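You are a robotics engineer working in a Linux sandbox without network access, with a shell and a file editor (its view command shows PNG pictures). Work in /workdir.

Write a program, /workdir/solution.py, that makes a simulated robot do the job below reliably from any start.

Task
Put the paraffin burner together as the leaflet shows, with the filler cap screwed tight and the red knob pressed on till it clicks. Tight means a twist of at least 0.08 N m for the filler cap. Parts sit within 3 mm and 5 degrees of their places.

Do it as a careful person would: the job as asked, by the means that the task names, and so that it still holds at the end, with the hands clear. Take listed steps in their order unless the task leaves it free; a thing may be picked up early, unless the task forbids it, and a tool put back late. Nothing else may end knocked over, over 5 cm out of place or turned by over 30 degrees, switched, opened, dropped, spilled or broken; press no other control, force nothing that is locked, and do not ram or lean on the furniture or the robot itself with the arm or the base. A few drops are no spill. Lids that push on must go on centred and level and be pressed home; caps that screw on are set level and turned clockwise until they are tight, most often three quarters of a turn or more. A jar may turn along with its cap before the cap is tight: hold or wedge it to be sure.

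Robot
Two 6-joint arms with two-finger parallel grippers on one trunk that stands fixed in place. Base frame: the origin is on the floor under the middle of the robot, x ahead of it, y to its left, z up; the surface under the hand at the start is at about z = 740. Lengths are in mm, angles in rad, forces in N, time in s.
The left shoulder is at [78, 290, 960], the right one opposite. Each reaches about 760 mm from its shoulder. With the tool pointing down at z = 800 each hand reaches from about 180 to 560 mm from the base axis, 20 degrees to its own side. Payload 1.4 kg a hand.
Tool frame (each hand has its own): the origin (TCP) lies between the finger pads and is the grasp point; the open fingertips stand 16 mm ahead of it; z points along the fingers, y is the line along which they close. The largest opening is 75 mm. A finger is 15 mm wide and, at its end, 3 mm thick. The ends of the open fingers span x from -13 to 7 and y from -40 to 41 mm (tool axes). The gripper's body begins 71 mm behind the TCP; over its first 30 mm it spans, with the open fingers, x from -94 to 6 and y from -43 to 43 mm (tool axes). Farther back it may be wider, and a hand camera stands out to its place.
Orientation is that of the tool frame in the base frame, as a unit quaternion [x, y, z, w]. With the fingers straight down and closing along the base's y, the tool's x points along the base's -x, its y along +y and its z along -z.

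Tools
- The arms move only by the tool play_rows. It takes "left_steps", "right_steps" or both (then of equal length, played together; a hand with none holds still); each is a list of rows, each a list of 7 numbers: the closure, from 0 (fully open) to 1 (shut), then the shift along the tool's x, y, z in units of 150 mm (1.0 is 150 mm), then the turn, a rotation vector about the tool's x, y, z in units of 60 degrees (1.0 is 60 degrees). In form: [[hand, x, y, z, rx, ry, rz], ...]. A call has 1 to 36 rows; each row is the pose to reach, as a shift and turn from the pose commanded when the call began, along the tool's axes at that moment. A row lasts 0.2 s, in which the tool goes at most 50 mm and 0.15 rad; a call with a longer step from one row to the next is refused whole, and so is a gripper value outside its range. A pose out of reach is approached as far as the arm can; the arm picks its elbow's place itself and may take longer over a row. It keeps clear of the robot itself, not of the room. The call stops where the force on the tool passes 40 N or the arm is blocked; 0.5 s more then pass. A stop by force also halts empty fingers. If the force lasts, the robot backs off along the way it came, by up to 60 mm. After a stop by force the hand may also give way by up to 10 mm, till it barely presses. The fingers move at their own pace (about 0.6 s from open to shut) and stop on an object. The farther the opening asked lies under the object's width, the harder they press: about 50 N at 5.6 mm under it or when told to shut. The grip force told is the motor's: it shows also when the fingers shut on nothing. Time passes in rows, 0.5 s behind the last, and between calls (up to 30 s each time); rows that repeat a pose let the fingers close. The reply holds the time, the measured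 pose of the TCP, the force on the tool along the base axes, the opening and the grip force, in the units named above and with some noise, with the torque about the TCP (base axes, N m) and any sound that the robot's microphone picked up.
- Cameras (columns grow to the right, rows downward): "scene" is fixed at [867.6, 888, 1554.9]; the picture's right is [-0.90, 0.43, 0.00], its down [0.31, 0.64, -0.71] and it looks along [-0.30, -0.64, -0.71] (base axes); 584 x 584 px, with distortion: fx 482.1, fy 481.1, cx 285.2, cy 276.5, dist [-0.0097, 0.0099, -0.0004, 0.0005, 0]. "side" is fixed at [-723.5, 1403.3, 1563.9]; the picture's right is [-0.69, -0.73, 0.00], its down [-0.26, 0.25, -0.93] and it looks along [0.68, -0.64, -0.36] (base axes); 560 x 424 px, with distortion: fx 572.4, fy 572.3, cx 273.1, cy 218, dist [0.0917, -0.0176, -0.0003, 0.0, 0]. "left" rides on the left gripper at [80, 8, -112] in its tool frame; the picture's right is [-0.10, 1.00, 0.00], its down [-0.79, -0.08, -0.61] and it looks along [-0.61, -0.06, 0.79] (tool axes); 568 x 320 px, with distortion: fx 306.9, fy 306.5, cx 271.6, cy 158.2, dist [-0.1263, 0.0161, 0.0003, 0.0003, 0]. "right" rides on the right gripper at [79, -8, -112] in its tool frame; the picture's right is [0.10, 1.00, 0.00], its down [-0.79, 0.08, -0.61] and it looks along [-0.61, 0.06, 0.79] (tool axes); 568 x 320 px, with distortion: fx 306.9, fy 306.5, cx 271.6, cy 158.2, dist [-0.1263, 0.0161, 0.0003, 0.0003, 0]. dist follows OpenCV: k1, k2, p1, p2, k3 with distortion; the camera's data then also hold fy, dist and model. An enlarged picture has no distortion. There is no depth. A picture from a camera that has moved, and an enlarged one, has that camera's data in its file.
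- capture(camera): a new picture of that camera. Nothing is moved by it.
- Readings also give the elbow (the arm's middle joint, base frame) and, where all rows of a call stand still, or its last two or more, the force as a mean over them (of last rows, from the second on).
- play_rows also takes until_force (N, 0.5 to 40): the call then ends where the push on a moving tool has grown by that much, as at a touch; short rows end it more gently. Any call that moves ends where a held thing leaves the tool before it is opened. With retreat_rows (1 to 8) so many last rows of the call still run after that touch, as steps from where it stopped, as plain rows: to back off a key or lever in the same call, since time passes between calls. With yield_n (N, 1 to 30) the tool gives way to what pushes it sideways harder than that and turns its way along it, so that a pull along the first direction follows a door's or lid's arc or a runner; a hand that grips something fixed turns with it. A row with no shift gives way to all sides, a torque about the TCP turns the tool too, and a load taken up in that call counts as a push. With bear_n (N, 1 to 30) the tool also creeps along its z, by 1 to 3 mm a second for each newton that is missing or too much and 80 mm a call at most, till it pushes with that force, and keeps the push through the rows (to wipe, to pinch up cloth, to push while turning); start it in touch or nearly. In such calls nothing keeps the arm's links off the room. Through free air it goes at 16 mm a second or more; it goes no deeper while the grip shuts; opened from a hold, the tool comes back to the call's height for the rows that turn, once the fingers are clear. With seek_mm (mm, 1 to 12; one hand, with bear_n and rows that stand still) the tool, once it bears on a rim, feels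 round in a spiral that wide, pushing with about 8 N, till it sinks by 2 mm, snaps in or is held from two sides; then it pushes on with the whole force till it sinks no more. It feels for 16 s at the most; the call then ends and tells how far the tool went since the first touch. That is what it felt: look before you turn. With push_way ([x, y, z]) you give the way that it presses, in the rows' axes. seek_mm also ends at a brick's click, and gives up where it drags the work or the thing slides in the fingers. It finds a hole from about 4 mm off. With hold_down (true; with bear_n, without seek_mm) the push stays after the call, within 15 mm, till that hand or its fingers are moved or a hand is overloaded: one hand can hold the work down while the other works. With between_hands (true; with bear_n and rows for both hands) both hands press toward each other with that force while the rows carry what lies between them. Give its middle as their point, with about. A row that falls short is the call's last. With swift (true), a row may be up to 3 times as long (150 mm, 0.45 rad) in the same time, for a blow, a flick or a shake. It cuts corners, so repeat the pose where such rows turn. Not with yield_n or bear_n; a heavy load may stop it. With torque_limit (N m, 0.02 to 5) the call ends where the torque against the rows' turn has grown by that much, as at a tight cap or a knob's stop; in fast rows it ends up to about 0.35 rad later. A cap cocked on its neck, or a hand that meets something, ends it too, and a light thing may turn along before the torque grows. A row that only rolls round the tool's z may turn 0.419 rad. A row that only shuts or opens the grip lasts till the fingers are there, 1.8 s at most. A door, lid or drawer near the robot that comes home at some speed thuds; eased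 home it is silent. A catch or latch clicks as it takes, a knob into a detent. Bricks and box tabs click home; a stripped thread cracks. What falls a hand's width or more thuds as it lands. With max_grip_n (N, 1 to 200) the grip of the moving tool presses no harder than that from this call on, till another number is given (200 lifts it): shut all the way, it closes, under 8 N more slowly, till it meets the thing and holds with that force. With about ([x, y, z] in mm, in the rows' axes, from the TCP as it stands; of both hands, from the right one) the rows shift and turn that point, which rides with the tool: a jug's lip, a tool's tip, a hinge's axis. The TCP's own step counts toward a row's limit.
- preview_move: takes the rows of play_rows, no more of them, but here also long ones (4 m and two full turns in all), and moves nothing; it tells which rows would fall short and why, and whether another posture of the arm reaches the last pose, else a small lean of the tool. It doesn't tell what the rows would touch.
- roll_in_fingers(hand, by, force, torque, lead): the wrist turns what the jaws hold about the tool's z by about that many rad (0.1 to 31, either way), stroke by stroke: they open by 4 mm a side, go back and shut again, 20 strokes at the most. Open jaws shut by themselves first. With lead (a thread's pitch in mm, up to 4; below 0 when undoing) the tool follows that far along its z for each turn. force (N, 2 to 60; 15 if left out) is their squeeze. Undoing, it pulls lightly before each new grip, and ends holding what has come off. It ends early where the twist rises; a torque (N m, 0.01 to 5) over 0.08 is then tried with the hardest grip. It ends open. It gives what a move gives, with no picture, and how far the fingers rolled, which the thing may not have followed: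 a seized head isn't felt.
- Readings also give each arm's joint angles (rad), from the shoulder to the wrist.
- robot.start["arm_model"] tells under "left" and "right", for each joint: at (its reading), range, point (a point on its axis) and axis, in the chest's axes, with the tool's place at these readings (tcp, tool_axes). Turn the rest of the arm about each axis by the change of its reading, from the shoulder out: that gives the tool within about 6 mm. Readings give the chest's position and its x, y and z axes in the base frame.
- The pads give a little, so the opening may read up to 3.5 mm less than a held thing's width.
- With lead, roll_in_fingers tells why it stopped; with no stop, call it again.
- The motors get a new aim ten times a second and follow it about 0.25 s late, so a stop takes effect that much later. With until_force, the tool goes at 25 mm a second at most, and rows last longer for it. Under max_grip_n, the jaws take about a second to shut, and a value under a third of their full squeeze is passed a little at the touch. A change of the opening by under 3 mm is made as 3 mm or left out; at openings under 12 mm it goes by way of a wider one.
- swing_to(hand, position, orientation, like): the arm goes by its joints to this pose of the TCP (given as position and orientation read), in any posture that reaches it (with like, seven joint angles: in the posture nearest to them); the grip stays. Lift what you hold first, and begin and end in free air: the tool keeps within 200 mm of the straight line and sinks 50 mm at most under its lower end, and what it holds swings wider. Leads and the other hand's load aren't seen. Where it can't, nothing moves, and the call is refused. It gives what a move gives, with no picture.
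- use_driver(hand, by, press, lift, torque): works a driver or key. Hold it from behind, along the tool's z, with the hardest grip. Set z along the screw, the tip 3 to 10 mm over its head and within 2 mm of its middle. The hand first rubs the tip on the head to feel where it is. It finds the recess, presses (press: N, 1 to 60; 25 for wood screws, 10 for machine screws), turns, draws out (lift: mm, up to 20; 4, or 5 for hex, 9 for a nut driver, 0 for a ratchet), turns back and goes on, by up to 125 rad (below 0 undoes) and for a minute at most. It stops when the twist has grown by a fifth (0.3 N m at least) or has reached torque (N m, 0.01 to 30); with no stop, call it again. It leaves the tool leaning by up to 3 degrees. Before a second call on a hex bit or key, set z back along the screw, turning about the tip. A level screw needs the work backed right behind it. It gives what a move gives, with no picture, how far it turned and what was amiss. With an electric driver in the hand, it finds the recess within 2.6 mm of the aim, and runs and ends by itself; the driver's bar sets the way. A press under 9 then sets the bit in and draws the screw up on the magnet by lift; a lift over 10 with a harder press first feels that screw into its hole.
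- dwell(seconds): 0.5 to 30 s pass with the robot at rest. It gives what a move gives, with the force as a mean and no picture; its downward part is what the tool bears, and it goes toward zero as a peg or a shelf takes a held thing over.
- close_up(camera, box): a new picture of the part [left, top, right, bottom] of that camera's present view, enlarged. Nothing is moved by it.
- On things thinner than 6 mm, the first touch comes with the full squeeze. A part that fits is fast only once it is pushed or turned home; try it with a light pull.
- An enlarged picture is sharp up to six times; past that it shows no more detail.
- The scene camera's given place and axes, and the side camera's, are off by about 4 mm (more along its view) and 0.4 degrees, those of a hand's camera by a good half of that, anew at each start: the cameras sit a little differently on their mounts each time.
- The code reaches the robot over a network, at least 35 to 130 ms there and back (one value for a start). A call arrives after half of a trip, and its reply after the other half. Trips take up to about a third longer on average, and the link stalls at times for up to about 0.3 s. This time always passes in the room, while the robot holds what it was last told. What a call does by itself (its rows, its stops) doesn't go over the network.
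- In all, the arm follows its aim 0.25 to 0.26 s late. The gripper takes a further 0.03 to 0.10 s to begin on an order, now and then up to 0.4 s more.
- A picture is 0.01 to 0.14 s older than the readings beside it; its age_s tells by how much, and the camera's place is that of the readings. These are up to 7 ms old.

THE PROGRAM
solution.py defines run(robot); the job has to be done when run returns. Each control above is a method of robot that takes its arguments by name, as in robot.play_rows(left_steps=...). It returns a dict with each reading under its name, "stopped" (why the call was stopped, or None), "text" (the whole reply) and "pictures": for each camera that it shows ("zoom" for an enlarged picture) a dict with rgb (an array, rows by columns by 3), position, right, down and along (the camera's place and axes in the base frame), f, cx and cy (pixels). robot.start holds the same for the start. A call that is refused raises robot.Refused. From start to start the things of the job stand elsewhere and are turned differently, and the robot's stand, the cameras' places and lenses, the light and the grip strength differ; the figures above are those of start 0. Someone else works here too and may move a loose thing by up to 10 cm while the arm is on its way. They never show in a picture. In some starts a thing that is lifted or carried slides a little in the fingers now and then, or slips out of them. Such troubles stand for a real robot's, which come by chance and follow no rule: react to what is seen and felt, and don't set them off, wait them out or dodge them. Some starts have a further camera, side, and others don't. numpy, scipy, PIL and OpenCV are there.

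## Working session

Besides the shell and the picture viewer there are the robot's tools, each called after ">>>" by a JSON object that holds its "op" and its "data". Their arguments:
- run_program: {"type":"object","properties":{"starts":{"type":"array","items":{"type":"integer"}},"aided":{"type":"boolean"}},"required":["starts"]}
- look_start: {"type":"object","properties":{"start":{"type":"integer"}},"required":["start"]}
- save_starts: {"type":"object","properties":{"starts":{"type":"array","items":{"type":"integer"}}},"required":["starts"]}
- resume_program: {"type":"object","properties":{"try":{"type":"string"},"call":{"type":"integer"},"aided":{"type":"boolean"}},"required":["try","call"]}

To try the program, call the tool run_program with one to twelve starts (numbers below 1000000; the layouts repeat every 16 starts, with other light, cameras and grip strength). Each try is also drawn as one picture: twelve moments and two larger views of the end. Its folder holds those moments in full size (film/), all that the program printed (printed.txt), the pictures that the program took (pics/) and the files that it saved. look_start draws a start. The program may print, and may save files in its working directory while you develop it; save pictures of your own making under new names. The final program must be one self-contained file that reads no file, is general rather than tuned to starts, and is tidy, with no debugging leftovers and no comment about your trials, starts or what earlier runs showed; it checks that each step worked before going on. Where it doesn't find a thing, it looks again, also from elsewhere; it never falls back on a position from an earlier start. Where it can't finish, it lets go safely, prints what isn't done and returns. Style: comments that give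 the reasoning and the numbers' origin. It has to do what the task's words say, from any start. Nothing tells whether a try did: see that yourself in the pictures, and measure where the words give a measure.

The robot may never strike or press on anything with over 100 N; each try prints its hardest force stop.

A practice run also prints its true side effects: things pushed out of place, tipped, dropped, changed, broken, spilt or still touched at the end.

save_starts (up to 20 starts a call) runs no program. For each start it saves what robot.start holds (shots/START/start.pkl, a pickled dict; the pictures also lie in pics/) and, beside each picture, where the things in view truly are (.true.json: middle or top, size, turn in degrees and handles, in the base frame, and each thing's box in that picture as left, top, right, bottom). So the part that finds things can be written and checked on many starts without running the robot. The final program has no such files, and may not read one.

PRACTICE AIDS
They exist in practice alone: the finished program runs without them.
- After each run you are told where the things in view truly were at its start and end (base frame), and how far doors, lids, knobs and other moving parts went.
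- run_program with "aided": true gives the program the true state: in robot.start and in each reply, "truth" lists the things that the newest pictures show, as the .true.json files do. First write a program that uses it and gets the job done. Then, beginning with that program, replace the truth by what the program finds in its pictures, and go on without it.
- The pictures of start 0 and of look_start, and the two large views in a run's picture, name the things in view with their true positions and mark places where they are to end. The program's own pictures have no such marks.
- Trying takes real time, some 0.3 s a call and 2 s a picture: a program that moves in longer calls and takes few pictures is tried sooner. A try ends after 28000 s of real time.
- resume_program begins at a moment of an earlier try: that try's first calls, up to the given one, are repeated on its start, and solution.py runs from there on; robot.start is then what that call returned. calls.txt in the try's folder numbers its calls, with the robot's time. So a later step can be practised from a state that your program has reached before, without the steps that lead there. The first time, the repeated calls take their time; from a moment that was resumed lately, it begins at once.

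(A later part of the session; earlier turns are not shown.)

>>> {"op": "run_program", "data": {"starts": [154,155,156,157,158,159,160,161,162,163,164,165]}}

```text
start 154: the program ran to its end; ended at 2364 s after 971 calls; force stops 0; side effects: none; picture: runs/028_start154/film.png
truly, at the start (base frame, mm): paraffin burner tank middle [495.0, 324.0, 791.0], turned -98.0 degrees; burner wick middle [397.0, 161.0, 762.0], turned 64.0 degrees; burner collar middle [330.0, 45.0, 758.0], turned -58.0 degrees; narrow flame tube middle [515.0, 86.0, 773.0], turned -37.0 degrees; wide flame tube middle [327.0, 256.0, 780.0], turned 134.0 degrees; burner jacket middle [669.0, -141.0, 780.0], turned 135.0 degrees; flame spreader middle [631.0, -268.0, 754.0], turned 67.0 degrees; burner leg middle [461.0, -112.0, 819.0], turned -61.0 degrees; burner leg middle [485.0, -156.0, 819.0], turned -61.0 degrees; burner leg middle [509.0, -200.0, 819.0], turned -61.0 degrees; pot stand middle [354.0, 586.0, 753.0], turned -154.0 degrees; filler cap middle [547.0, 164.0, 749.0], turned 2.0 degrees; wick knob middle [519.0, 490.0, 749.0], turned -134.0 degrees; leg holder middle [485.0, -156.0, 756.0], turned -61.0 degrees
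truly, at the end (base frame, mm): paraffin burner tank middle [495.0, 324.0, 791.0], turned -98.0 degrees; burner wick middle [496.0, 324.0, 817.0], turned 105.0 degrees; burner collar middle [495.0, 324.0, 813.0], turned -23.0 degrees; narrow flame tube middle [494.0, 324.0, 868.0], turned -8.0 degrees; wide flame tube middle [496.0, 324.0, 863.0], turned 164.0 degrees; burner jacket middle [495.0, 325.0, 857.0], turned -176.0 degrees; flame spreader middle [494.0, 324.0, 905.0], turned 162.0 degrees; burner leg middle [568.0, 314.0, 864.0], turned -12.0 degrees; burner leg middle [467.0, 393.0, 864.0], turned 1.0 degrees; burner leg middle [449.0, 266.0, 864.0], turned -16.0 degrees; pot stand middle [495.0, 325.0, 933.0], turned 142.0 degrees; filler cap middle [433.0, 333.0, 806.0], turned 39.0 degrees; wick knob middle [518.0, 267.0, 811.0], turned -162.0 degrees; leg holder middle [483.0, -152.0, 756.0], turned -61.0 degrees
At the wick: the wick isn't where it was.
The burner is put together.

start 155: the program ran to its end; ended at 2172 s after 924 calls; force stops 0; side effects: none; picture: runs/028_start155/film.png
truly, at the start (base frame, mm): paraffin burner tank middle [525.0, 197.0, 791.0], turned 113.0 degrees; burner wick middle [603.0, -13.0, 762.0], turned -132.0 degrees; burner collar middle [248.0, 289.0, 758.0], turned -56.0 degrees; narrow flame tube middle [527.0, -229.0, 773.0], turned -132.0 degrees; wide flame tube middle [644.0, 530.0, 780.0], turned -61.0 degrees; burner jacket middle [554.0, -157.0, 780.0], turned -85.0 degrees; flame spreader middle [363.0, -83.0, 754.0], turned 19.0 degrees; burner leg middle [457.0, -49.0, 819.0], turned -91.0 degrees; burner leg middle [456.0, -99.0, 819.0], turned -91.0 degrees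; burner leg middle [455.0, -149.0, 819.0], turned -91.0 degrees; pot stand middle [367.0, 573.0, 753.0], turned 162.0 degrees; filler cap middle [533.0, 356.0, 749.0], turned -96.0 degrees; wick knob middle [354.0, 260.0, 749.0], turned 100.0 degrees
truly, at the end (base frame, mm): paraffin burner tank middle [526.0, 197.0, 791.0], turned 113.0 degrees; burner wick middle [525.0, 197.0, 817.0], turned -116.0 degrees; burner collar middle [525.0, 196.0, 813.0], turned -3.0 degrees; narrow flame tube middle [526.0, 197.0, 868.0], turned -94.0 degrees; wide flame tube middle [525.0, 196.0, 863.0], turned -93.0 degrees; burner jacket middle [524.0, 196.0, 857.0], turned -73.0 degrees; flame spreader middle [526.0, 196.0, 905.0], turned 71.0 degrees; burner leg middle [585.0, 153.0, 864.0], turned -68.0 degrees; burner leg middle [535.0, 270.0, 864.0], turned -51.0 degrees; burner leg middle [458.0, 168.0, 864.0], turned -61.0 degrees; pot stand middle [527.0, 197.0, 933.0], turned 113.0 degrees; filler cap middle [583.0, 222.0, 806.0], turned -97.0 degrees; wick knob middle [476.0, 234.0, 811.0], turned 98.0 degrees; leg holder middle [456.0, -96.0, 756.0], turned -91.0 degrees
At the jacket: the right hand can't reach [532. 193. 986.].
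The burner is put together.

start 156: the program ran to its end; ended at 2118 s after 924 calls; force stops 0; side effects: none; picture: runs/028_start156/film.png
truly, at the start (base frame, mm): paraffin burner tank middle [551.0, 160.0, 791.0], turned -88.0 degrees; burner wick middle [549.0, -336.0, 762.0], turned 97.0 degrees; burner collar middle [490.0, -66.0, 758.0], turned 60.0 degrees; narrow flame tube middle [577.0, -223.0, 773.0], turned 113.0 degrees; wide flame tube middle [687.0, 358.0, 780.0], turned -87.0 degrees; burner jacket middle [615.0, -78.0, 780.0], turned 51.0 degrees; flame spreader middle [460.0, 25.0, 754.0], turned 156.0 degrees; burner leg middle [452.0, -171.0, 819.0], turned -64.0 degrees; burner leg middle [474.0, -216.0, 819.0], turned -64.0 degrees; burner leg middle [496.0, -261.0, 819.0], turned -64.0 degrees; pot stand middle [563.0, 612.0, 753.0], turned 158.0 degrees; filler cap middle [431.0, 416.0, 749.0], turned 40.0 degrees; wick knob middle [377.0, 183.0, 749.0], turned -173.0 degrees; leg holder middle [474.0, -216.0, 756.0], turned -64.0 degrees
truly, at the end (base frame, mm): paraffin burner tank middle [551.0, 160.0, 791.0], turned -89.0 degrees; burner wick middle [551.0, 160.0, 817.0], turned 129.0 degrees; burner collar middle [552.0, 160.0, 813.0], turned 84.0 degrees; narrow flame tube middle [551.0, 160.0, 868.0], turned -152.0 degrees; wide flame tube middle [552.0, 160.0, 863.0], turned -108.0 degrees; burner jacket middle [551.0, 160.0, 857.0], turned 84.0 degrees; flame spreader middle [551.0, 160.0, 905.0], turned 175.0 degrees; burner leg middle [625.0, 162.0, 864.0], turned -28.0 degrees; burner leg middle [516.0, 95.0, 864.0], turned -35.0 degrees; burner leg middle [513.0, 223.0, 864.0], turned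 -35.0 degrees; pot stand middle [551.0, 160.0, 933.0], turned 151.0 degrees; filler cap middle [489.0, 158.0, 806.0], turned 4.0 degrees; wick knob middle [583.0, 107.0, 811.0], turned -166.0 degrees; leg holder middle [469.0, -217.0, 756.0], turned -65.0 degrees
At the knob: the knob isn't where it was.
The burner is put together.

start 157: the program ran to its end; ended at 2143 s after 898 calls; force stops 0; side effects: none; picture: runs/028_start157/film.png
truly, at the start (base frame, mm): paraffin burner tank middle [534.0, 136.0, 791.0], turned -102.0 degrees; burner wick middle [581.0, -83.0, 762.0], turned 3.0 degrees; burner collar middle [385.0, -38.0, 758.0], turned -124.0 degrees; narrow flame tube middle [363.0, -340.0, 773.0], turned -48.0 degrees; wide flame tube middle [358.0, 197.0, 780.0], turned -36.0 degrees; burner jacket middle [253.0, -167.0, 780.0], turned -174.0 degrees; flame spreader middle [644.0, -294.0, 754.0], turned 102.0 degrees; burner leg middle [467.0, -155.0, 819.0], turned -83.0 degrees; burner leg middle [473.0, -205.0, 819.0], turned -83.0 degrees; burner leg middle [479.0, -254.0, 819.0], turned -83.0 degrees; pot stand middle [631.0, 411.0, 753.0], turned 91.0 degrees; filler cap middle [346.0, 275.0, 749.0], turned -165.0 degrees; wick knob middle [462.0, 395.0, 749.0], turned -117.0 degrees; leg holder middle [473.0, -205.0, 756.0], turned -83.0 degrees
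truly, at the end (base frame, mm): paraffin burner tank middle [534.0, 136.0, 791.0], turned -104.0 degrees; burner wick middle [534.0, 136.0, 817.0], turned 37.0 degrees; burner collar middle [534.0, 136.0, 813.0], turned -97.0 degrees; narrow flame tube middle [534.0, 135.0, 868.0], turned 32.0 degrees; wide flame tube middle [533.0, 136.0, 863.0], turned -35.0 degrees; burner jacket middle [533.0, 136.0, 857.0], turned -95.0 degrees; flame spreader middle [534.0, 135.0, 905.0], turned 128.0 degrees; burner leg middle [606.0, 118.0, 864.0], turned -53.0 degrees; burner leg middle [483.0, 82.0, 864.0], turned -38.0 degrees; burner leg middle [513.0, 207.0, 864.0], turned -55.0 degrees; pot stand middle [534.0, 136.0, 933.0], turned 16.0 degrees; filler cap middle [474.0, 150.0, 806.0], turned 133.0 degrees; wick knob middle [551.0, 76.0, 811.0], turned -155.0 degrees; leg holder middle [470.0, -204.0, 756.0], turned -84.0 degrees
The burner is put together.

start 158: the program ran to its end; ended at 2289 s after 976 calls; force stops 0; side effects: none; picture: runs/028_start158/film.png
truly, at the start (base frame, mm): paraffin burner tank middle [517.0, 268.0, 791.0], turned -89.0 degrees; burner wick middle [534.0, 73.0, 762.0], turned -175.0 degrees; burner collar middle [258.0, -88.0, 758.0], turned -157.0 degrees; narrow flame tube middle [399.0, 135.0, 773.0], turned 34.0 degrees; wide flame tube middle [314.0, 222.0, 780.0], turned 87.0 degrees; burner jacket middle [718.0, -75.0, 780.0], turned 179.0 degrees; flame spreader middle [410.0, -250.0, 754.0], turned -40.0 degrees; burner leg middle [487.0, -147.0, 819.0], turned -84.0 degrees; burner leg middle [492.0, -197.0, 819.0], turned -84.0 degrees; burner leg middle [498.0, -247.0, 819.0], turned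 -84.0 degrees; pot stand middle [597.0, 585.0, 753.0], turned -142.0 degrees; filler cap middle [378.0, 421.0, 749.0], turned 31.0 degrees; wick knob middle [283.0, 290.0, 749.0], turned -66.0 degrees; leg holder middle [492.0, -197.0, 756.0], turned -84.0 degrees
truly, at the end (base frame, mm): paraffin burner tank middle [516.0, 268.0, 791.0], turned -89.0 degrees; burner wick middle [517.0, 268.0, 817.0], turned -150.0 degrees; burner collar middle [517.0, 269.0, 813.0], turned -84.0 degrees; narrow flame tube middle [516.0, 268.0, 868.0], turned 56.0 degrees; wide flame tube middle [516.0, 269.0, 863.0], turned 115.0 degrees; burner jacket middle [517.0, 269.0, 857.0], turned -119.0 degrees; flame spreader middle [517.0, 268.0, 905.0], turned 15.0 degrees; burner leg middle [591.0, 268.0, 864.0], turned -41.0 degrees; burner leg middle [480.0, 203.0, 864.0], turned -47.0 degrees; burner leg middle [479.0, 331.0, 864.0], turned -26.0 degrees; pot stand middle [517.0, 268.0, 933.0], turned 151.0 degrees; filler cap middle [454.0, 267.0, 806.0], turned 6.0 degrees; wick knob middle [548.0, 214.0, 811.0], turned -15.0 degrees; leg holder middle [489.0, -191.0, 756.0], turned -84.0 degrees
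The burner is put together.

start 159: the program ran to its end; ended at 2170 s after 913 calls; force stops 0; side effects: none; picture: runs/028_start159/film.png
truly, at the start (base frame, mm): paraffin burner tank middle [539.0, 186.0, 791.0], turned -168.0 degrees; burner wick middle [516.0, 15.0, 762.0], turned 16.0 degrees; burner collar middle [303.0, -224.0, 758.0], turned -87.0 degrees; narrow flame tube middle [691.0, -217.0, 773.0], turned -150.0 degrees; wide flame tube middle [520.0, 413.0, 780.0], turned -37.0 degrees; burner jacket middle [710.0, -22.0, 780.0], turned 32.0 degrees; flame spreader middle [347.0, -143.0, 754.0], turned -154.0 degrees; burner leg middle [523.0, -175.0, 819.0], turned -99.0 degrees; burner leg middle [515.0, -224.0, 819.0], turned -99.0 degrees; burner leg middle [507.0, -274.0, 819.0], turned -99.0 degrees; pot stand middle [390.0, 601.0, 753.0], turned -128.0 degrees; filler cap middle [406.0, 388.0, 749.0], turned -21.0 degrees; wick knob middle [291.0, 277.0, 749.0], turned 139.0 degrees; leg holder middle [515.0, -224.0, 756.0], turned -99.0 degrees
truly, at the end (base frame, mm): paraffin burner tank middle [539.0, 186.0, 791.0], turned -168.0 degrees; burner wick middle [539.0, 186.0, 817.0], turned 32.0 degrees; burner collar middle [539.0, 186.0, 813.0], turned -34.0 degrees; narrow flame tube middle [539.0, 186.0, 868.0], turned -142.0 degrees; wide flame tube middle [539.0, 186.0, 863.0], turned -63.0 degrees; burner jacket middle [539.0, 186.0, 857.0], turned 54.0 degrees; flame spreader middle [540.0, 186.0, 905.0], turned -109.0 degrees; burner leg middle [594.0, 235.0, 864.0], turned -74.0 degrees; burner leg middle [469.0, 209.0, 864.0], turned -55.0 degrees; burner leg middle [554.0, 114.0, 864.0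], turned -62.0 degrees; pot stand middle [539.0, 186.0, 933.0], turned -169.0 degrees; filler cap middle [526.0, 247.0, 806.0], turned -42.0 degrees; wick knob middle [493.0, 145.0, 811.0], turned 153.0 degrees; leg holder middle [510.0, -222.0, 756.0], turned -100.0 degrees
The burner is put together.

start 160: the program ran to its end; ended at 2308 s after 977 calls; force stops 0; side effects: none; picture: runs/028_start160/film.png
truly, at the start (base frame, mm): paraffin burner tank middle [503.0, 240.0, 791.0], turned -175.0 degrees; burner wick middle [573.0, 100.0, 762.0], turned 11.0 degrees; burner collar middle [400.0, -119.0, 758.0], turned 132.0 degrees; narrow flame tube middle [581.0, -155.0, 773.0], turned 54.0 degrees; wide flame tube middle [327.0, 272.0, 780.0], turned 156.0 degrees; burner jacket middle [669.0, -188.0, 780.0], turned 52.0 degrees; flame spreader middle [482.0, -100.0, 754.0], turned 180.0 degrees; burner leg middle [346.0, -232.0, 819.0], turned -83.0 degrees; burner leg middle [352.0, -282.0, 819.0], turned -83.0 degrees; burner leg middle [358.0, -331.0, 819.0], turned -83.0 degrees; pot stand middle [608.0, 523.0, 753.0], turned 64.0 degrees; filler cap middle [439.0, 0.0, 749.0], turned -118.0 degrees; wick knob middle [341.0, 196.0, 749.0], turned -36.0 degrees; leg holder middle [352.0, -282.0, 756.0], turned -83.0 degrees
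truly, at the end (base frame, mm): paraffin burner tank middle [501.0, 243.0, 791.0], turned -174.0 degrees; burner wick middle [501.0, 243.0, 817.0], turned 25.0 degrees; burner collar middle [501.0, 243.0, 813.0], turned -167.0 degrees; narrow flame tube middle [502.0, 243.0, 868.0], turned 104.0 degrees; wide flame tube middle [501.0, 243.0, 863.0], turned 154.0 degrees; burner jacket middle [502.0, 243.0, 857.0], turned 107.0 degrees; flame spreader middle [502.0, 244.0, 905.0], turned -144.0 degrees; burner leg middle [561.0, 286.0, 864.0], turned -22.0 degrees; burner leg middle [509.0, 169.0, 864.0], turned -20.0 degrees; burner leg middle [433.0, 273.0, 864.0], turned -19.0 degrees; pot stand middle [502.0, 243.0, 933.0], turned 66.0 degrees; filler cap middle [495.0, 305.0, 806.0], turned -78.0 degrees; wick knob middle [451.0, 206.0, 811.0], turned -14.0 degrees; leg holder middle [351.0, -273.0, 756.0], turned -83.0 degrees
The burner is put together.

start 161: the program ran to its end; ended at 2209 s after 918 calls; force stops 0; side effects: none; picture: runs/028_start161/film.png
truly, at the start (base frame, mm): paraffin burner tank middle [436.0, 219.0, 791.0], turned -52.0 degrees; burner wick middle [482.0, -118.0, 762.0], turned 156.0 degrees; burner collar middle [329.0, -26.0, 758.0], turned 84.0 degrees; narrow flame tube middle [392.0, -211.0, 773.0], turned -111.0 degrees; wide flame tube middle [627.0, 216.0, 780.0], turned 158.0 degrees; burner jacket middle [629.0, -431.0, 780.0], turned -62.0 degrees; flame spreader middle [756.0, -305.0, 754.0], turned -106.0 degrees; burner leg middle [442.0, -326.0, 819.0], turned -61.0 degrees; burner leg middle [466.0, -370.0, 819.0], turned -61.0 degrees; burner leg middle [491.0, -414.0,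 819.0], turned -61.0 degrees; pot stand middle [653.0, 494.0, 753.0], turned 143.0 degrees; filler cap middle [430.0, -1.0, 749.0], turned 88.0 degrees; wick knob middle [528.0, -56.0, 749.0], turned -115.0 degrees; leg holder middle [466.0, -370.0, 756.0], turned -61.0 degrees
truly, at the end (base frame, mm): paraffin burner tank middle [436.0, 220.0, 791.0], turned -52.0 degrees; burner wick middle [436.0, 219.0, 817.0], turned -172.0 degrees; burner collar middle [436.0, 219.0, 813.0], turned 123.0 degrees; narrow flame tube middle [436.0, 219.0, 868.0], turned -68.0 degrees; wide flame tube middle [437.0, 219.0, 863.0], turned -172.0 degrees; burner jacket middle [437.0, 219.0, 857.0], turned 34.0 degrees; flame spreader middle [436.0, 218.0, 905.0], turned -51.0 degrees; burner leg middle [495.0, 265.0, 864.0], turned 16.0 degrees; burner leg middle [446.0, 146.0, 864.0], turned -3.0 degrees; burner leg middle [368.0, 248.0, 864.0], turned 15.0 degrees; pot stand middle [437.0, 220.0, 933.0], turned -172.0 degrees; filler cap middle [387.0, 182.0, 806.0], turned 107.0 degrees; wick knob middle [494.0, 196.0, 811.0], turned -92.0 degrees; leg holder middle [465.0, -369.0, 756.0], turned -61.0 degrees
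The burner is put together.

start 162: the program ran to its end; ended at 2478 s after 897 calls; force stops 0; side effects: ps spreader on the floor; picture: runs/028_start162/film.png
truly, at the start (base frame, mm): paraffin burner tank middle [503.0, 260.0, 791.0], turned -82.0 degrees; burner wick middle [517.0, -58.0, 762.0], turned 91.0 degrees; burner collar middle [280.0, -26.0, 758.0], turned 19.0 degrees; narrow flame tube middle [621.0, -186.0, 773.0], turned -85.0 degrees; wide flame tube middle [318.0, 357.0, 780.0], turned -165.0 degrees; burner jacket middle [269.0, 243.0, 780.0], turned -6.0 degrees; flame spreader middle [335.0, 138.0, 754.0], turned -174.0 degrees; burner leg middle [454.0, -82.0, 819.0], turned -90.0 degrees; burner leg middle [454.0, -132.0, 819.0], turned -90.0 degrees; burner leg middle [454.0, -182.0, 819.0], turned -90.0 degrees; pot stand middle [405.0, 540.0, 753.0], turned 174.0 degrees; filler cap middle [521.0, 52.0, 749.0], turned -94.0 degrees; wick knob middle [341.0, 233.0, 749.0], turned -79.0 degrees; leg holder middle [454.0, -132.0, 756.0], turned -90.0 degrees
truly, at the end (base frame, mm): paraffin burner tank middle [503.0, 260.0, 791.0], turned -83.0 degrees; burner wick middle [503.0, 260.0, 817.0], turned -175.0 degrees; burner collar middle [503.0, 260.0, 813.0], turned 72.0 degrees; narrow flame tube middle [503.0, 260.0, 868.0], turned -22.0 degrees; wide flame tube middle [503.0, 260.0, 863.0], turned 162.0 degrees; burner jacket middle [504.0, 260.0, 857.0], turned 49.0 degrees; flame spreader middle [520.0, 391.0, 14.0], turned 78.0 degrees; burner leg middle [454.0, -82.0, 819.0], turned -90.0 degrees; burner leg middle [454.0, -132.0, 819.0], turned -90.0 degrees; burner leg middle [454.0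, -182.0, 819.0], turned -90.0 degrees; pot stand middle [405.0, 540.0, 753.0], turned 174.0 degrees; filler cap middle [441.0, 253.0, 806.0], turned -74.0 degrees; wick knob middle [540.0, 211.0, 811.0], turned -77.0 degrees; leg holder middle [454.0, -132.0, 756.0], turned -90.0 degrees
At the spreader: the left arm was stopped on its way: stopped in row 23 (left hand): the held thing left the tool; the commanded pose is now the measured one.
At the spreader: the spreader slipped out of the fingers.
At the spreader: the spreader isn't where it was.
At the spreader: the spreader isn't where it was.
At the spreader: the spreader isn't where it was.
At the spreader: the spreader isn't where it was.
At the spreader: the spreader isn't where it was.
At the spreader: no hand can bring the spreader to its place.
Not in place: spreader, leg, leg, leg, pot stand.

start 163: the program ran to its end; ended at 2439 s after 918 calls; force stops 0; side effects: none; picture: runs/028_start163/film.png
truly, at the start (base frame, mm): paraffin burner tank middle [303.0, 526.0, 791.0], turned 34.0 degrees; burner wick middle [594.0, 398.0, 762.0], turned 129.0 degrees; burner collar middle [196.0, 275.0, 758.0], turned -118.0 degrees; narrow flame tube middle [752.0, 389.0, 773.0], turned 50.0 degrees; wide flame tube middle [7.0, 533.0, 780.0], turned -4.0 degrees; burner jacket middle [477.0, 395.0, 780.0], turned 11.0 degrees; flame spreader middle [395.0, 37.0, 754.0], turned -87.0 degrees; burner leg middle [549.0, 200.0, 819.0], turned -51.0 degrees; burner leg middle [581.0, 162.0, 819.0], turned -51.0 degrees; burner leg middle [613.0, 123.0, 819.0], turned -51.0 degrees; pot stand middle [102.0, 791.0, 753.0], turned 10.0 degrees; filler cap middle [87.0, 459.0,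 749.0], turned -98.0 degrees; wick knob middle [243.0, 380.0, 749.0], turned 20.0 degrees; burner leaflet middle [540.0, 669.0, 873.0], turned -41.0 degrees; leg holder middle [581.0, 162.0, 756.0], turned -51.0 degrees
truly, at the end (base frame, mm): paraffin burner tank middle [306.0, 527.0, 791.0], turned 29.0 degrees; burner wick middle [306.0, 527.0, 817.0], turned 163.0 degrees; burner collar middle [306.0, 528.0, 813.0], turned -155.0 degrees; narrow flame tube middle [305.0, 527.0, 868.0], turned 56.0 degrees; wide flame tube middle [306.0, 528.0, 863.0], turned -51.0 degrees; burner jacket middle [306.0, 528.0, 857.0], turned 42.0 degrees; flame spreader middle [305.0, 528.0, 905.0], turned -7.0 degrees; burner leg middle [380.0, 526.0, 864.0], turned -2.0 degrees; burner leg middle [270.0, 592.0, 864.0], turned 35.0 degrees; burner leg middle [268.0, 463.0, 864.0], turned 4.0 degrees; pot stand middle [306.0, 527.0, 933.0], turned -90.0 degrees; filler cap middle [336.0, 473.0, 806.0], turned -140.0 degrees; wick knob middle [338.0, 580.0, 811.0], turned 24.0 degrees; burner leaflet middle [540.0, 669.0, 873.0], turned -41.0 degrees
At the spreader: the spreader isn't where it was.
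The burner is put together.

start 164: the program ran to its end; ended at 2535 s after 989 calls; force stops 0; side effects: none; picture: runs/028_start164/film.png
truly, at the start (base frame, mm): paraffin burner tank middle [454.0, 192.0, 791.0], turned 94.0 degrees; burner wick middle [277.0, 138.0, 762.0], turned -116.0 degrees; burner collar middle [656.0, 152.0, 758.0], turned -77.0 degrees; narrow flame tube middle [463.0, 42.0, 773.0], turned 163.0 degrees; wide flame tube middle [598.0, 242.0, 780.0], turned -106.0 degrees; burner jacket middle [646.0, -56.0, 780.0], turned -71.0 degrees; flame spreader middle [306.0, -86.0, 754.0], turned 123.0 degrees; burner leg middle [567.0, -169.0, 819.0], turned -123.0 degrees; burner leg middle [540.0, -211.0, 819.0], turned -123.0 degrees; burner leg middle [513.0, -253.0, 819.0], turned -123.0 degrees; pot stand middle [477.0, 500.0, 753.0], turned 77.0 degrees; filler cap middle [316.0, 231.0, 749.0], turned -26.0 degrees; wick knob middle [403.0, 358.0, 749.0], turned 175.0 degrees; leg holder middle [540.0, -211.0, 756.0], turned -123.0 degrees
truly, at the end (base frame, mm): paraffin burner tank middle [454.0, 193.0, 791.0], turned 94.0 degrees; burner wick middle [455.0, 193.0, 817.0], turned -99.0 degrees; burner collar middle [454.0, 193.0, 813.0], turned -120.0 degrees; narrow flame tube middle [454.0, 193.0, 868.0], turned 180.0 degrees; wide flame tube middle [454.0, 193.0, 863.0], turned -114.0 degrees; burner jacket middle [455.0, 193.0, 857.0], turned -27.0 degrees; flame spreader middle [454.0, 193.0, 905.0], turned 165.0 degrees; burner leg middle [487.0, 260.0, 864.0], turned -99.0 degrees; burner leg middle [381.0, 188.0, 864.0], turned -74.0 degrees; burner leg middle [496.0, 132.0, 864.0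], turned -83.0 degrees; pot stand middle [454.0, 193.0, 933.0], turned -26.0 degrees; filler cap middle [516.0, 197.0, 806.0], turned -8.0 degrees; wick knob middle [420.0, 244.0, 811.0], turned 157.0 degrees; leg holder middle [544.0, -180.0, 756.0], turned -118.0 degrees
At the leg: the leg has turned in the fingers.
At the leg: the leg won't go into its place.
The burner is put together.

start 165: the program ran to its end; ended at 2375 s after 993 calls; force stops 0; side effects: none; picture: runs/028_start165/film.png
truly, at the start (base frame, mm): paraffin burner tank middle [574.0, 258.0, 791.0], turned 67.0 degrees; burner wick middle [628.0, 13.0, 762.0], turned 125.0 degrees; burner collar middle [692.0, -194.0, 758.0], turned -112.0 degrees; narrow flame tube middle [569.0, 106.0, 773.0], turned -179.0 degrees; wide flame tube middle [366.0, 188.0, 780.0], turned 155.0 degrees; burner jacket middle [775.0, -47.0, 780.0], turned -35.0 degrees; flame spreader middle [335.0, -56.0, 754.0], turned 119.0 degrees; burner leg middle [523.0, -213.0, 819.0], turned -102.0 degrees; burner leg middle [513.0, -262.0, 819.0], turned -102.0 degrees; burner leg middle [502.0, -310.0, 819.0], turned -102.0 degrees; pot stand middle [494.0, 598.0, 753.0], turned 154.0 degrees; filler cap middle [399.0, 395.0, 749.0], turned -62.0 degrees; wick knob middle [450.0, 41.0, 749.0], turned 72.0 degrees; leg holder middle [513.0, -262.0, 756.0], turned -102.0 degrees
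truly, at the end (base frame, mm): paraffin burner tank middle [575.0, 262.0, 791.0], turned 62.0 degrees; burner wick middle [575.0, 262.0, 817.0], turned 144.0 degrees; burner collar middle [575.0, 262.0, 813.0], turned -2.0 degrees; narrow flame tube middle [575.0, 261.0, 868.0], turned -162.0 degrees; wide flame tube middle [575.0, 261.0, 863.0], turned 171.0 degrees; burner jacket middle [575.0, 261.0, 857.0], turned 12.0 degrees; flame spreader middle [575.0, 261.0, 905.0], turned 165.0 degrees; burner leg middle [637.0, 301.0, 864.0], turned -98.0 degrees; burner leg middle [509.0, 296.0, 864.0], turned -52.0 degrees; burner leg middle [578.0, 187.0, 864.0], turned -56.0 degrees; pot stand middle [575.0, 262.0, 933.0], turned -178.0 degrees; filler cap middle [630.0, 233.0, 806.0], turned -90.0 degrees; wick knob middle [573.0, 324.0, 811.0], turned 102.0 degrees; leg holder middle [506.0, -255.0, 756.0], turned -103.0 degrees
The burner is put together.
```

```bash
cd /workdir; ls runs/028_start162 runs/028_start162/film; ls runs/028_start162/pics | wc -l; grep -c " ok " /tmp/f3.txt; grep -v " ok " /tmp/f3.txt | sed 's/|inf l-25 !no hand can bring the to its place//' | cut -c1-200
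```

```text
runs/028_start162:
calls.txt
film
film.png
pics
printed.txt
solution.py

runs/028_start162/film:
00_0s.png
01_62s.png
02_109s.png
03_250s.png
04_370s.png
05_583s.png
06_802s.png
07_1179s.png
08_1384s.png
09_1723s.png
10_2015s.png
11_2478s.png
616
178
10 L12 leg 90 [ 493 -121] FAILED 5s  [('holder', 16)][(605, 21), (469, -45)]
13 L14 wick 180 [641 270] FAILED 63s  [('tank', 16), ('leaflet', 15)][(582, 39), (814, -8)]
17 L11 jacket 90 [591 -64] FAILED 16s  [('leaflet', 40), ('leg holder', 40), ('leg', 44), ('leg', 41), ('leg', 50)][(645, 47), (581, -10)]
25 L8 collar 90 [ 683 -373] FAILED 20s  [('narrow tube', 40)][(917, -63), (627, 76)]
34 L1 filler cap 90 [426 104] FAILED 17s  [('tank', 8)][(415, 28), (546, -47)]
37 L2 narrow tube 90 [464 148] FAILED 4s  [('tank', 13), ('leaflet', 41)][(431, 3), (603, -65)]
39 L15 jacket 90 [628  37] FAILED 6s  [('tank', 38)][(626, -49), (661, 74)]
50 L12 jacket 90 [601  37] FAILED 3s  [('tank', 0), ('leaflet', 53)][(602, 79), (638, 21)]
53 L12 leg 90 [582  -1] FAILED 1s  [('tank', 26)][(603, -89), (602, 30)]
59 L12 narrow tube 90 [670  92] FAILED 3s  [('tank', 33), ('leaflet', 0)][(645, 76), (726, 25)]
63 L7 leg 90 [510  12] FAILED 1s  [('tank', 32), ('leaflet', 48)][(534, 31), (548, -36)]
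68 L7 wick 90 [ 673 -100] FAILED 5s  [('leaflet', 25), ('collar', 40), ('narrow tube', 46)][(732, -87), (645, 41)]
72 L15 jacket 90 [ 744 -121] FAILED 5s  [('leaflet', 20)][(803, -36), (706, -82)]
76 L9 leg 90 [617 157] FAILED 2s  [('tank', 5)][(575, 82), (721, 29)]
85 L11 leg 90 [421 190] FAILED 4s  [('tank', 2)][(377, -88), (609, 21)]
86 L15 leg 90 [ 559 -108] FAILED 3s  [('holder', 11)][(645, -34), (534, 85)]
95 L7 spreader 132 [686 127] FAILED 16s  [('tank', 13), ('leaflet', 18)][(650, 7), (758, -42)]
105 L4 jacket 90 [574 186] FAILED 4s  [('tank', -1), ('leaflet', 40)][(527, 86), (708, 30)]
113 L4 collar 90 [621  23] FAILED 8s  [('jacket', 24)][(626, 26), (648, -29)]
114 L2 narrow tube 90 [550 -69] FAILED 5s  [('leg holder', 37), ('leg', 41), ('leg', 40), ('leg', 56)][(614, 89), (542, 27)]
115 L10 wide tube 90 [201 264] FAILED 14s  [('trunk', 19)][(145, 77), (581, -13)]
119 L6 leg 90 [534 151] FAILED 2s  [('tank', 15), ('leaflet', 40)][(497, 25), (655, -34)]
125 L7 narrow tube 90 [588 -56] FAILED 4s  [('tank', 41)][(637, -44), (581, 76)]
130 L11 leg 90 [401  97] FAILED 5s  [('tank', 25)][(397, 23), (524, -56)]
131 L7 leg 90 [473 -48] FAILED 5s  [('tank', 52), ('leaflet', 45)][(541, 35), (484, -35)]
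132 L13 knob 90 [420 176] FAILED 38s  [('tank', 16), ('wide tube', 25)][(380, 59), (597, -12)]
134 L12 wick 180 [ 574 -112] FAILED 10s  [('leaflet', 41), ('leg holder', 42), ('collar', 40), ('narrow tube', 53), ('jacket', 4), ('leg', 52)][(659, -33), (548, 87)]
135 L7 collar 122 [561 -93] FAILED 3s  [('leaflet', 40), ('narrow tube', 49), ('spreader', 56), ('leg', 44)][(638, -75), (542, 44)]
136 L15 narrow tube 90 [658 -82] FAILED 9s  [('leaflet', 42), ('jacket', 16)][(710, 78), (636, 25)]
141 L6 leg 90 [666  -1] FAILED 4s  [('leaflet', 44), ('holder', 22), ('leg', 52)][(677, -68), (676, 59)]
143 L14 knob 90 [419 212] FAILED 22s  [('tank', 8), ('narrow tube', 40), ('wide tube', 43)][(370, 0), (626, -69)]
153 L11 leg 90 [532  83] FAILED 3s  [('tank', 10), ('leaflet', 42)][(519, 7), (608, -56)]
161 L15 spreader 132 [567  78] FAILED 14s  [('tank', 6), ('leaflet', 42)][(553, 86), (632, 25)]
163 L7 leg 90 [539 -85] FAILED 3s  [('tank', 43), ('leaflet', 40), ('holder', 23)][(615, -72), (525, 44)]
167 L12 wick 90 [595  40] FAILED 5s  [('tank', 11), ('jacket', 41)][(595, -17), (634, -76)]
171 L12 jacket 90 [562   7] FAILED 5s  [('tank', 20), ('spreader', 43)][(581, -67), (589, 51)]
175 L11 leg 90 [566   9] FAILED 1s  [('tank', 36), ('holder', 54)][(583, -36), (593, 82)]
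182 L12 jacket 90 [577  13] FAILED 4s  [('tank', 22), ('spreader', 41)][(591, 58), (604, -1)]
213 L2 narrow tube 90 [627 200] FAILED 3s  [('tank', 13), ('leaflet', 10)][(576, 4), (757, -46)]
214 L0 wide tube 90 [395 302] FAILED 3s  [('tank', 5)][(335, 74), (690, 14)]
217 L11 leg 90 [425 136] FAILED 1s  [('tank', 8)][(400, -8), (569, -83)]
219 L2 leg 90 [397 -98] FAILED 1s  [('holder', 5)][(522, -60), (393, 38)]
```

View /workdir/runs/028_start162/film.png

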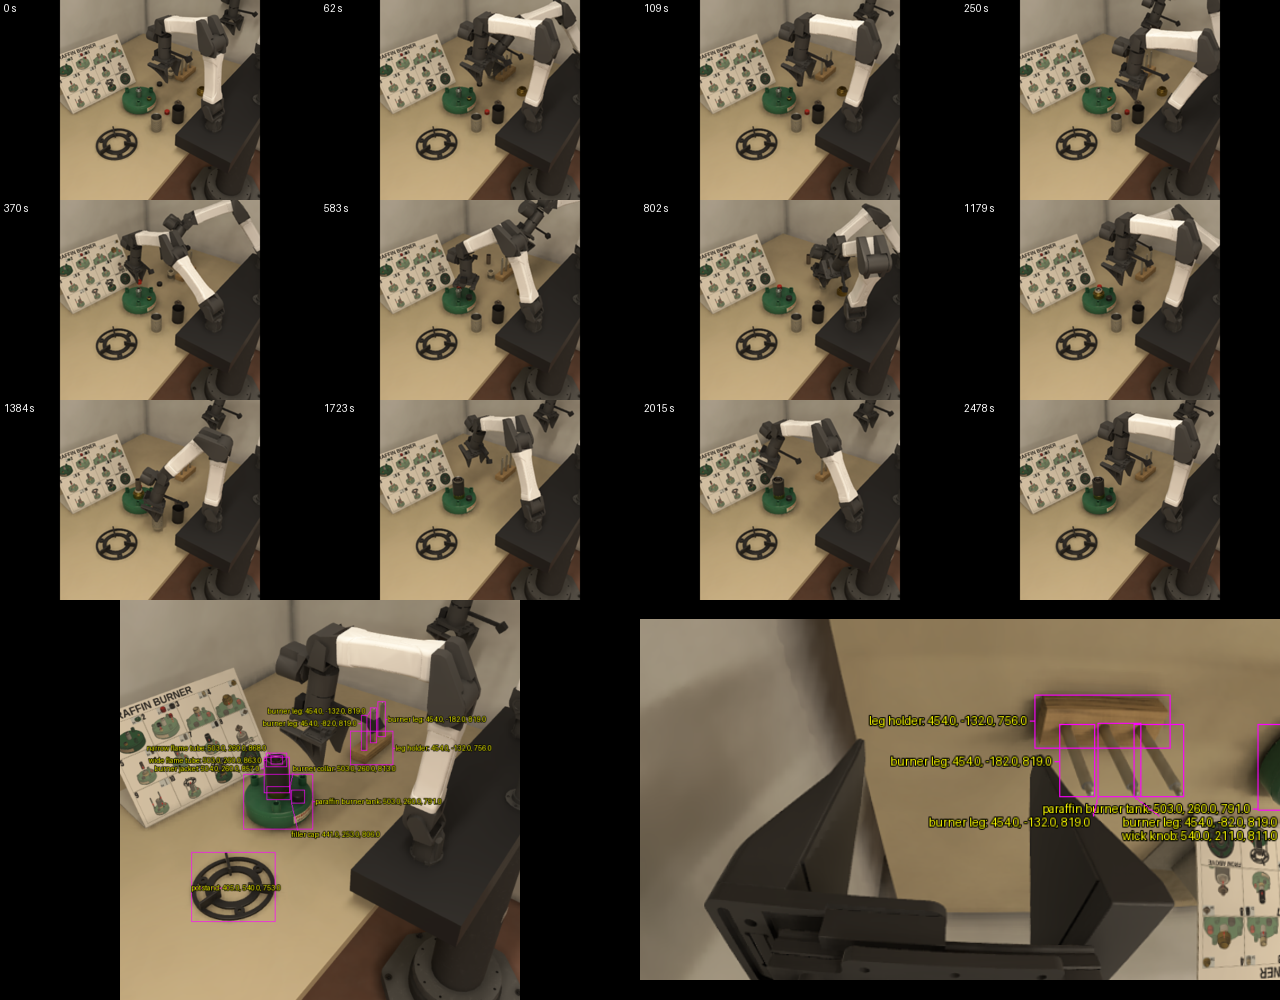

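```bash
cd /workdir && awk '$2>1640 && $2<1800' runs/028_start162/calls.txt | tr '\n' ';' | cut -c1-2500; echo; ls runs/028_start162/pics | grep png | tail -100 | tr '\n' ' '; cat runs/028_start162/pics/$(ls runs/028_start162/pics | grep json | tail -1)
```

```text
687 1646.5 s play_rows;688 1647.5 s play_rows;689 1648.3 s swing_to;690 1654.0 s play_rows;691 1654.0 s capture;692 1657.8 s play_rows;693 1657.8 s capture;694 1661.5 s play_rows;695 1661.6 s capture;696 1667.1 s play_rows;697 1673.3 s play_rows;698 1673.3 s capture;699 1675.2 s play_rows;700 1675.3 s capture;701 1679.3 s play_rows;702 1679.3 s capture;703 1687.3 s play_rows;704 1723.0 s play_rows;705 1723.1 s close_up;706 1735.8 s play_rows;707 1735.9 s close_up;708 1745.8 s play_rows;709 1745.8 s close_up;710 1758.2 s play_rows;711 1759.3 s play_rows;712 1759.4 s close_up;713 1767.7 s play_rows;714 1767.7 s close_up;715 1773.0 s play_rows;716 1773.1 s close_up;717 1784.5 s play_rows;718 1788.2 s play_rows;719 1788.2 s close_up;720 1792.0 s play_rows;721 1792.0 s close_up;722 1796.1 s play_rows;723 1796.2 s close_up;724 1797.2 s play_rows;

721_zoom.png 723_zoom.png 724_zoom.png 725_zoom.png 726_zoom.png 730_zoom.png 731_left.png 733_zoom.png 737_zoom.png 741_zoom.png 746_left.png 748_left.png 750_left.png 753_right.png 755_right.png 757_right.png 761_zoom.png 763_zoom.png 765_zoom.png 768_zoom.png 770_zoom.png 772_zoom.png 775_zoom.png 777_zoom.png 779_zoom.png 782_left.png 784_left.png 786_left.png 791_right.png 793_right.png 795_right.png 798_zoom.png 800_zoom.png 803_zoom.png 805_zoom.png 808_left.png 810_left.png 812_left.png 815_right.png 817_right.png 820_zoom.png 822_zoom.png 825_zoom.png 827_zoom.png 830_zoom.png 832_zoom.png 835_zoom.png 837_zoom.png 839_zoom.png 840_left.png 842_zoom.png 845_left.png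 847_left.png 849_left.png 853_zoom.png 855_zoom.png 857_zoom.png 859_zoom.png 862_zoom.png 865_zoom.png 867_zoom.png 868_left.png 870_zoom.png 873_left.png 875_left.png 877_left.png 881_zoom.png 883_zoom.png 885_zoom.png 887_zoom.png 890_zoom.png 891_left.png 893_zoom.png 896_left.png 898_left.png 900_left.png 905_zoom.png 907_zoom.png 909_zoom.png 911_zoom.png 913_left.png 915_left.png 917_left.png 920_right.png 922_right.png 925_zoom.png 928_zoom.png 930_zoom.png 932_zoom.png 935_zoom.png 936_left.png 938_zoom.png 941_left.png 943_left.png 945_left.png 949_zoom.png 951_zoom.png 953_zoom.png 955_zoom.png 957_zoom.png {"position": [428.9, 344.4, 1052.0], "right": [0.565, 0.8245, 0.03], "down": [0.4468, -0.3364, 0.8289], "along": [0.6936, -0.455, -0.5585], "f": 1771.0, "cx": 217.8, "cy": 609.4, "age_s": 0.038}
```

```bash
cd /workdir && python3 - <<'E'
import cv2,glob,json,numpy as np
fs=sorted(glob.glob('runs/028_start162/pics/*.png'))
fs=[f for f in fs if int(f.split('/')[-1][:3])>=741 and ('zoom' in f)][:48]
ims=[]
for f in fs:
    im=cv2.resize(cv2.imread(f),(256,144),interpolation=cv2.INTER_AREA)[::-1,::-1].copy()
    im=(255*(im/255.)**.7).astype(np.uint8)
    cv2.putText(im,f.split('/')[-1][:3],(3,14),0,.5,(0,0,255),1); ims.append(im)
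while len(ims)%6: ims.append(ims[0]*0)
cv2.imwrite('v/a.png',np.vstack([np.hstack(ims[i:i+6]) for i in range(0,len(ims),6)]))
E
sed -n '676,690p' runs/028_start162/calls.txt | tr '\n' ';'
```

```text
676 1614.5 s close_up;677 1614.7 s capture;678 1617.5 s play_rows;679 1617.6 s close_up;680 1621.5 s play_rows;681 1624.7 s play_rows;682 1624.7 s close_up;683 1626.8 s play_rows;684 1628.4 s play_rows;685 1637.5 s play_rows;686 1637.5 s close_up;687 1646.5 s play_rows;688 1647.5 s play_rows;689 1648.3 s swing_to;690 1654.0 s play_rows;
```

View /workdir/v/a.png

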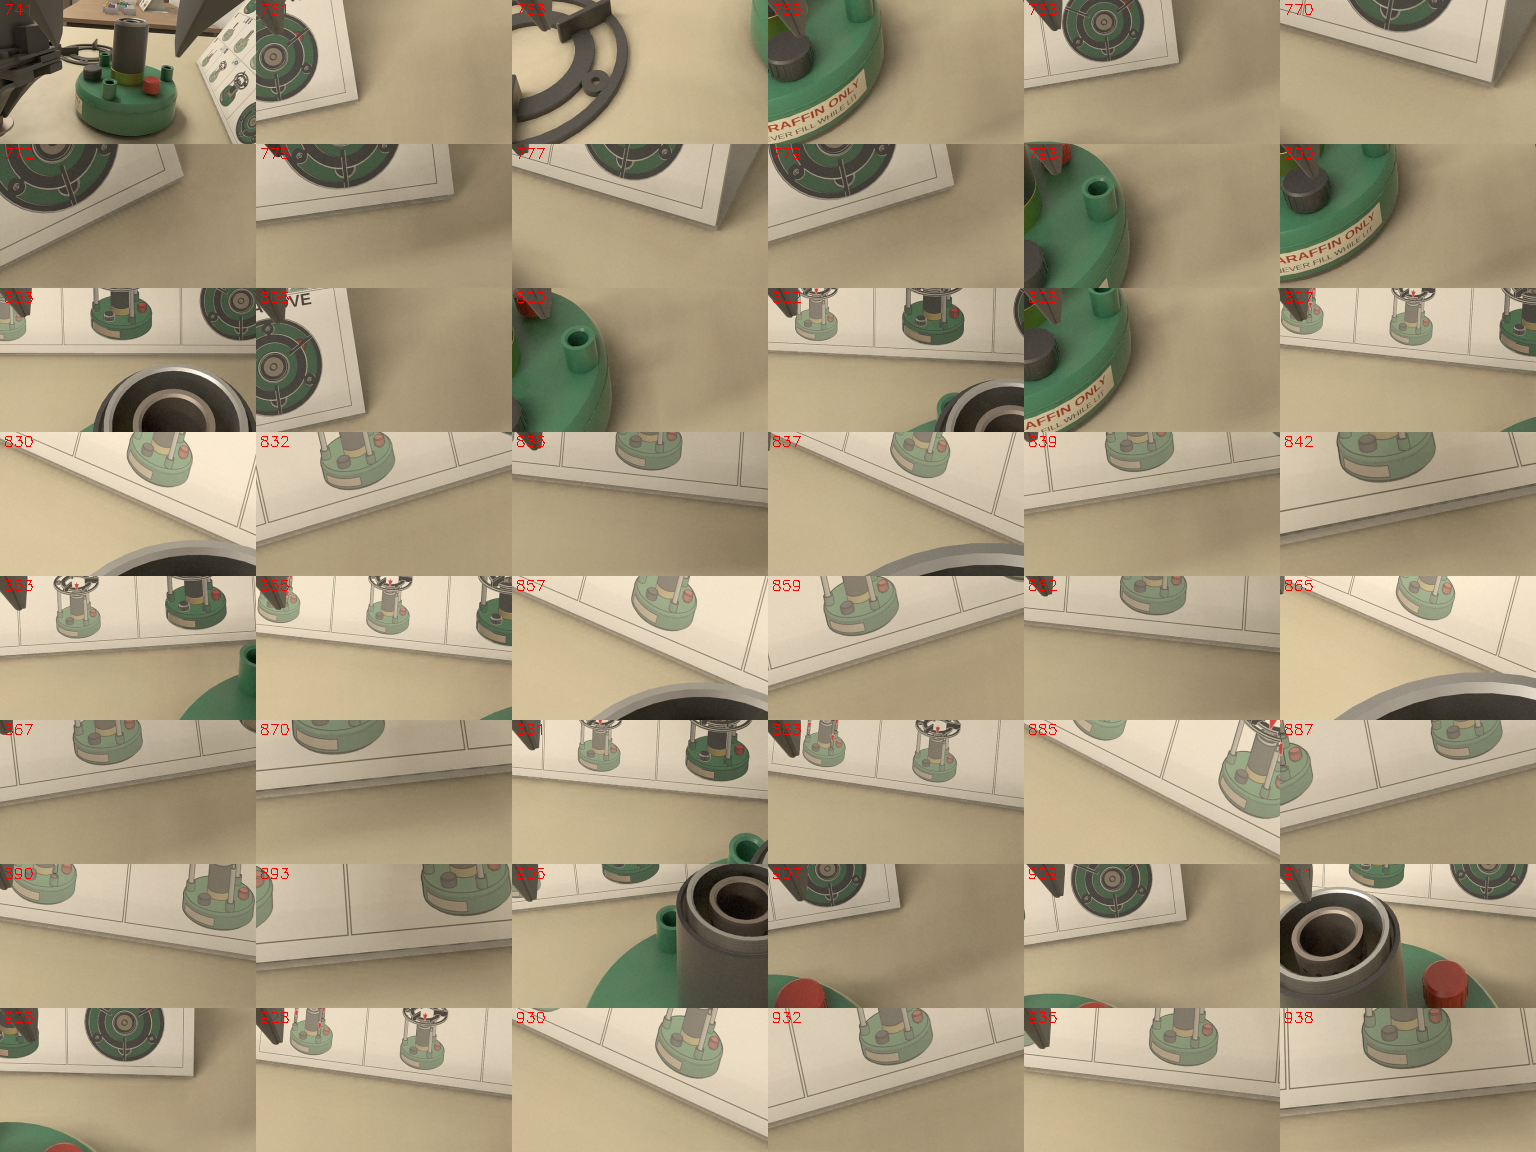

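```bash
cd /workdir && cat > pics.py <<'E'
import cv2,glob,sys,numpy as np
run,a,b,n=sys.argv[1],int(sys.argv[2]),int(sys.argv[3]),int(sys.argv[4])
num=lambda f:int(f.split('/')[-1].split('_')[0])
fs=sorted(glob.glob('runs/%s/pics/*.png'%run),key=num)
if a<0: fs=fs[a:b or None]
else: fs=[f for f in fs if a<=num(f)<=b]
w=1536//n; ims=[]
for f in fs:
    im=cv2.resize(cv2.imread(f),(w,w*9//16),interpolation=cv2.INTER_AREA)[::-1,::-1].copy()
    im=(255*(im/255.)**.7).astype(np.uint8)
    cv2.putText(im,str(num(f)),(3,14),0,.5,(0,0,255),1); ims.append(im)
while len(ims)%n: ims.append(ims[0]*0)
cv2.imwrite('v/a.png',np.vstack([np.hstack(ims[i:i+n]) for i in range(0,len(ims),n)]))
E
python3 pics.py 028_start164 -116 -20 8
```

```text
(no output)
```

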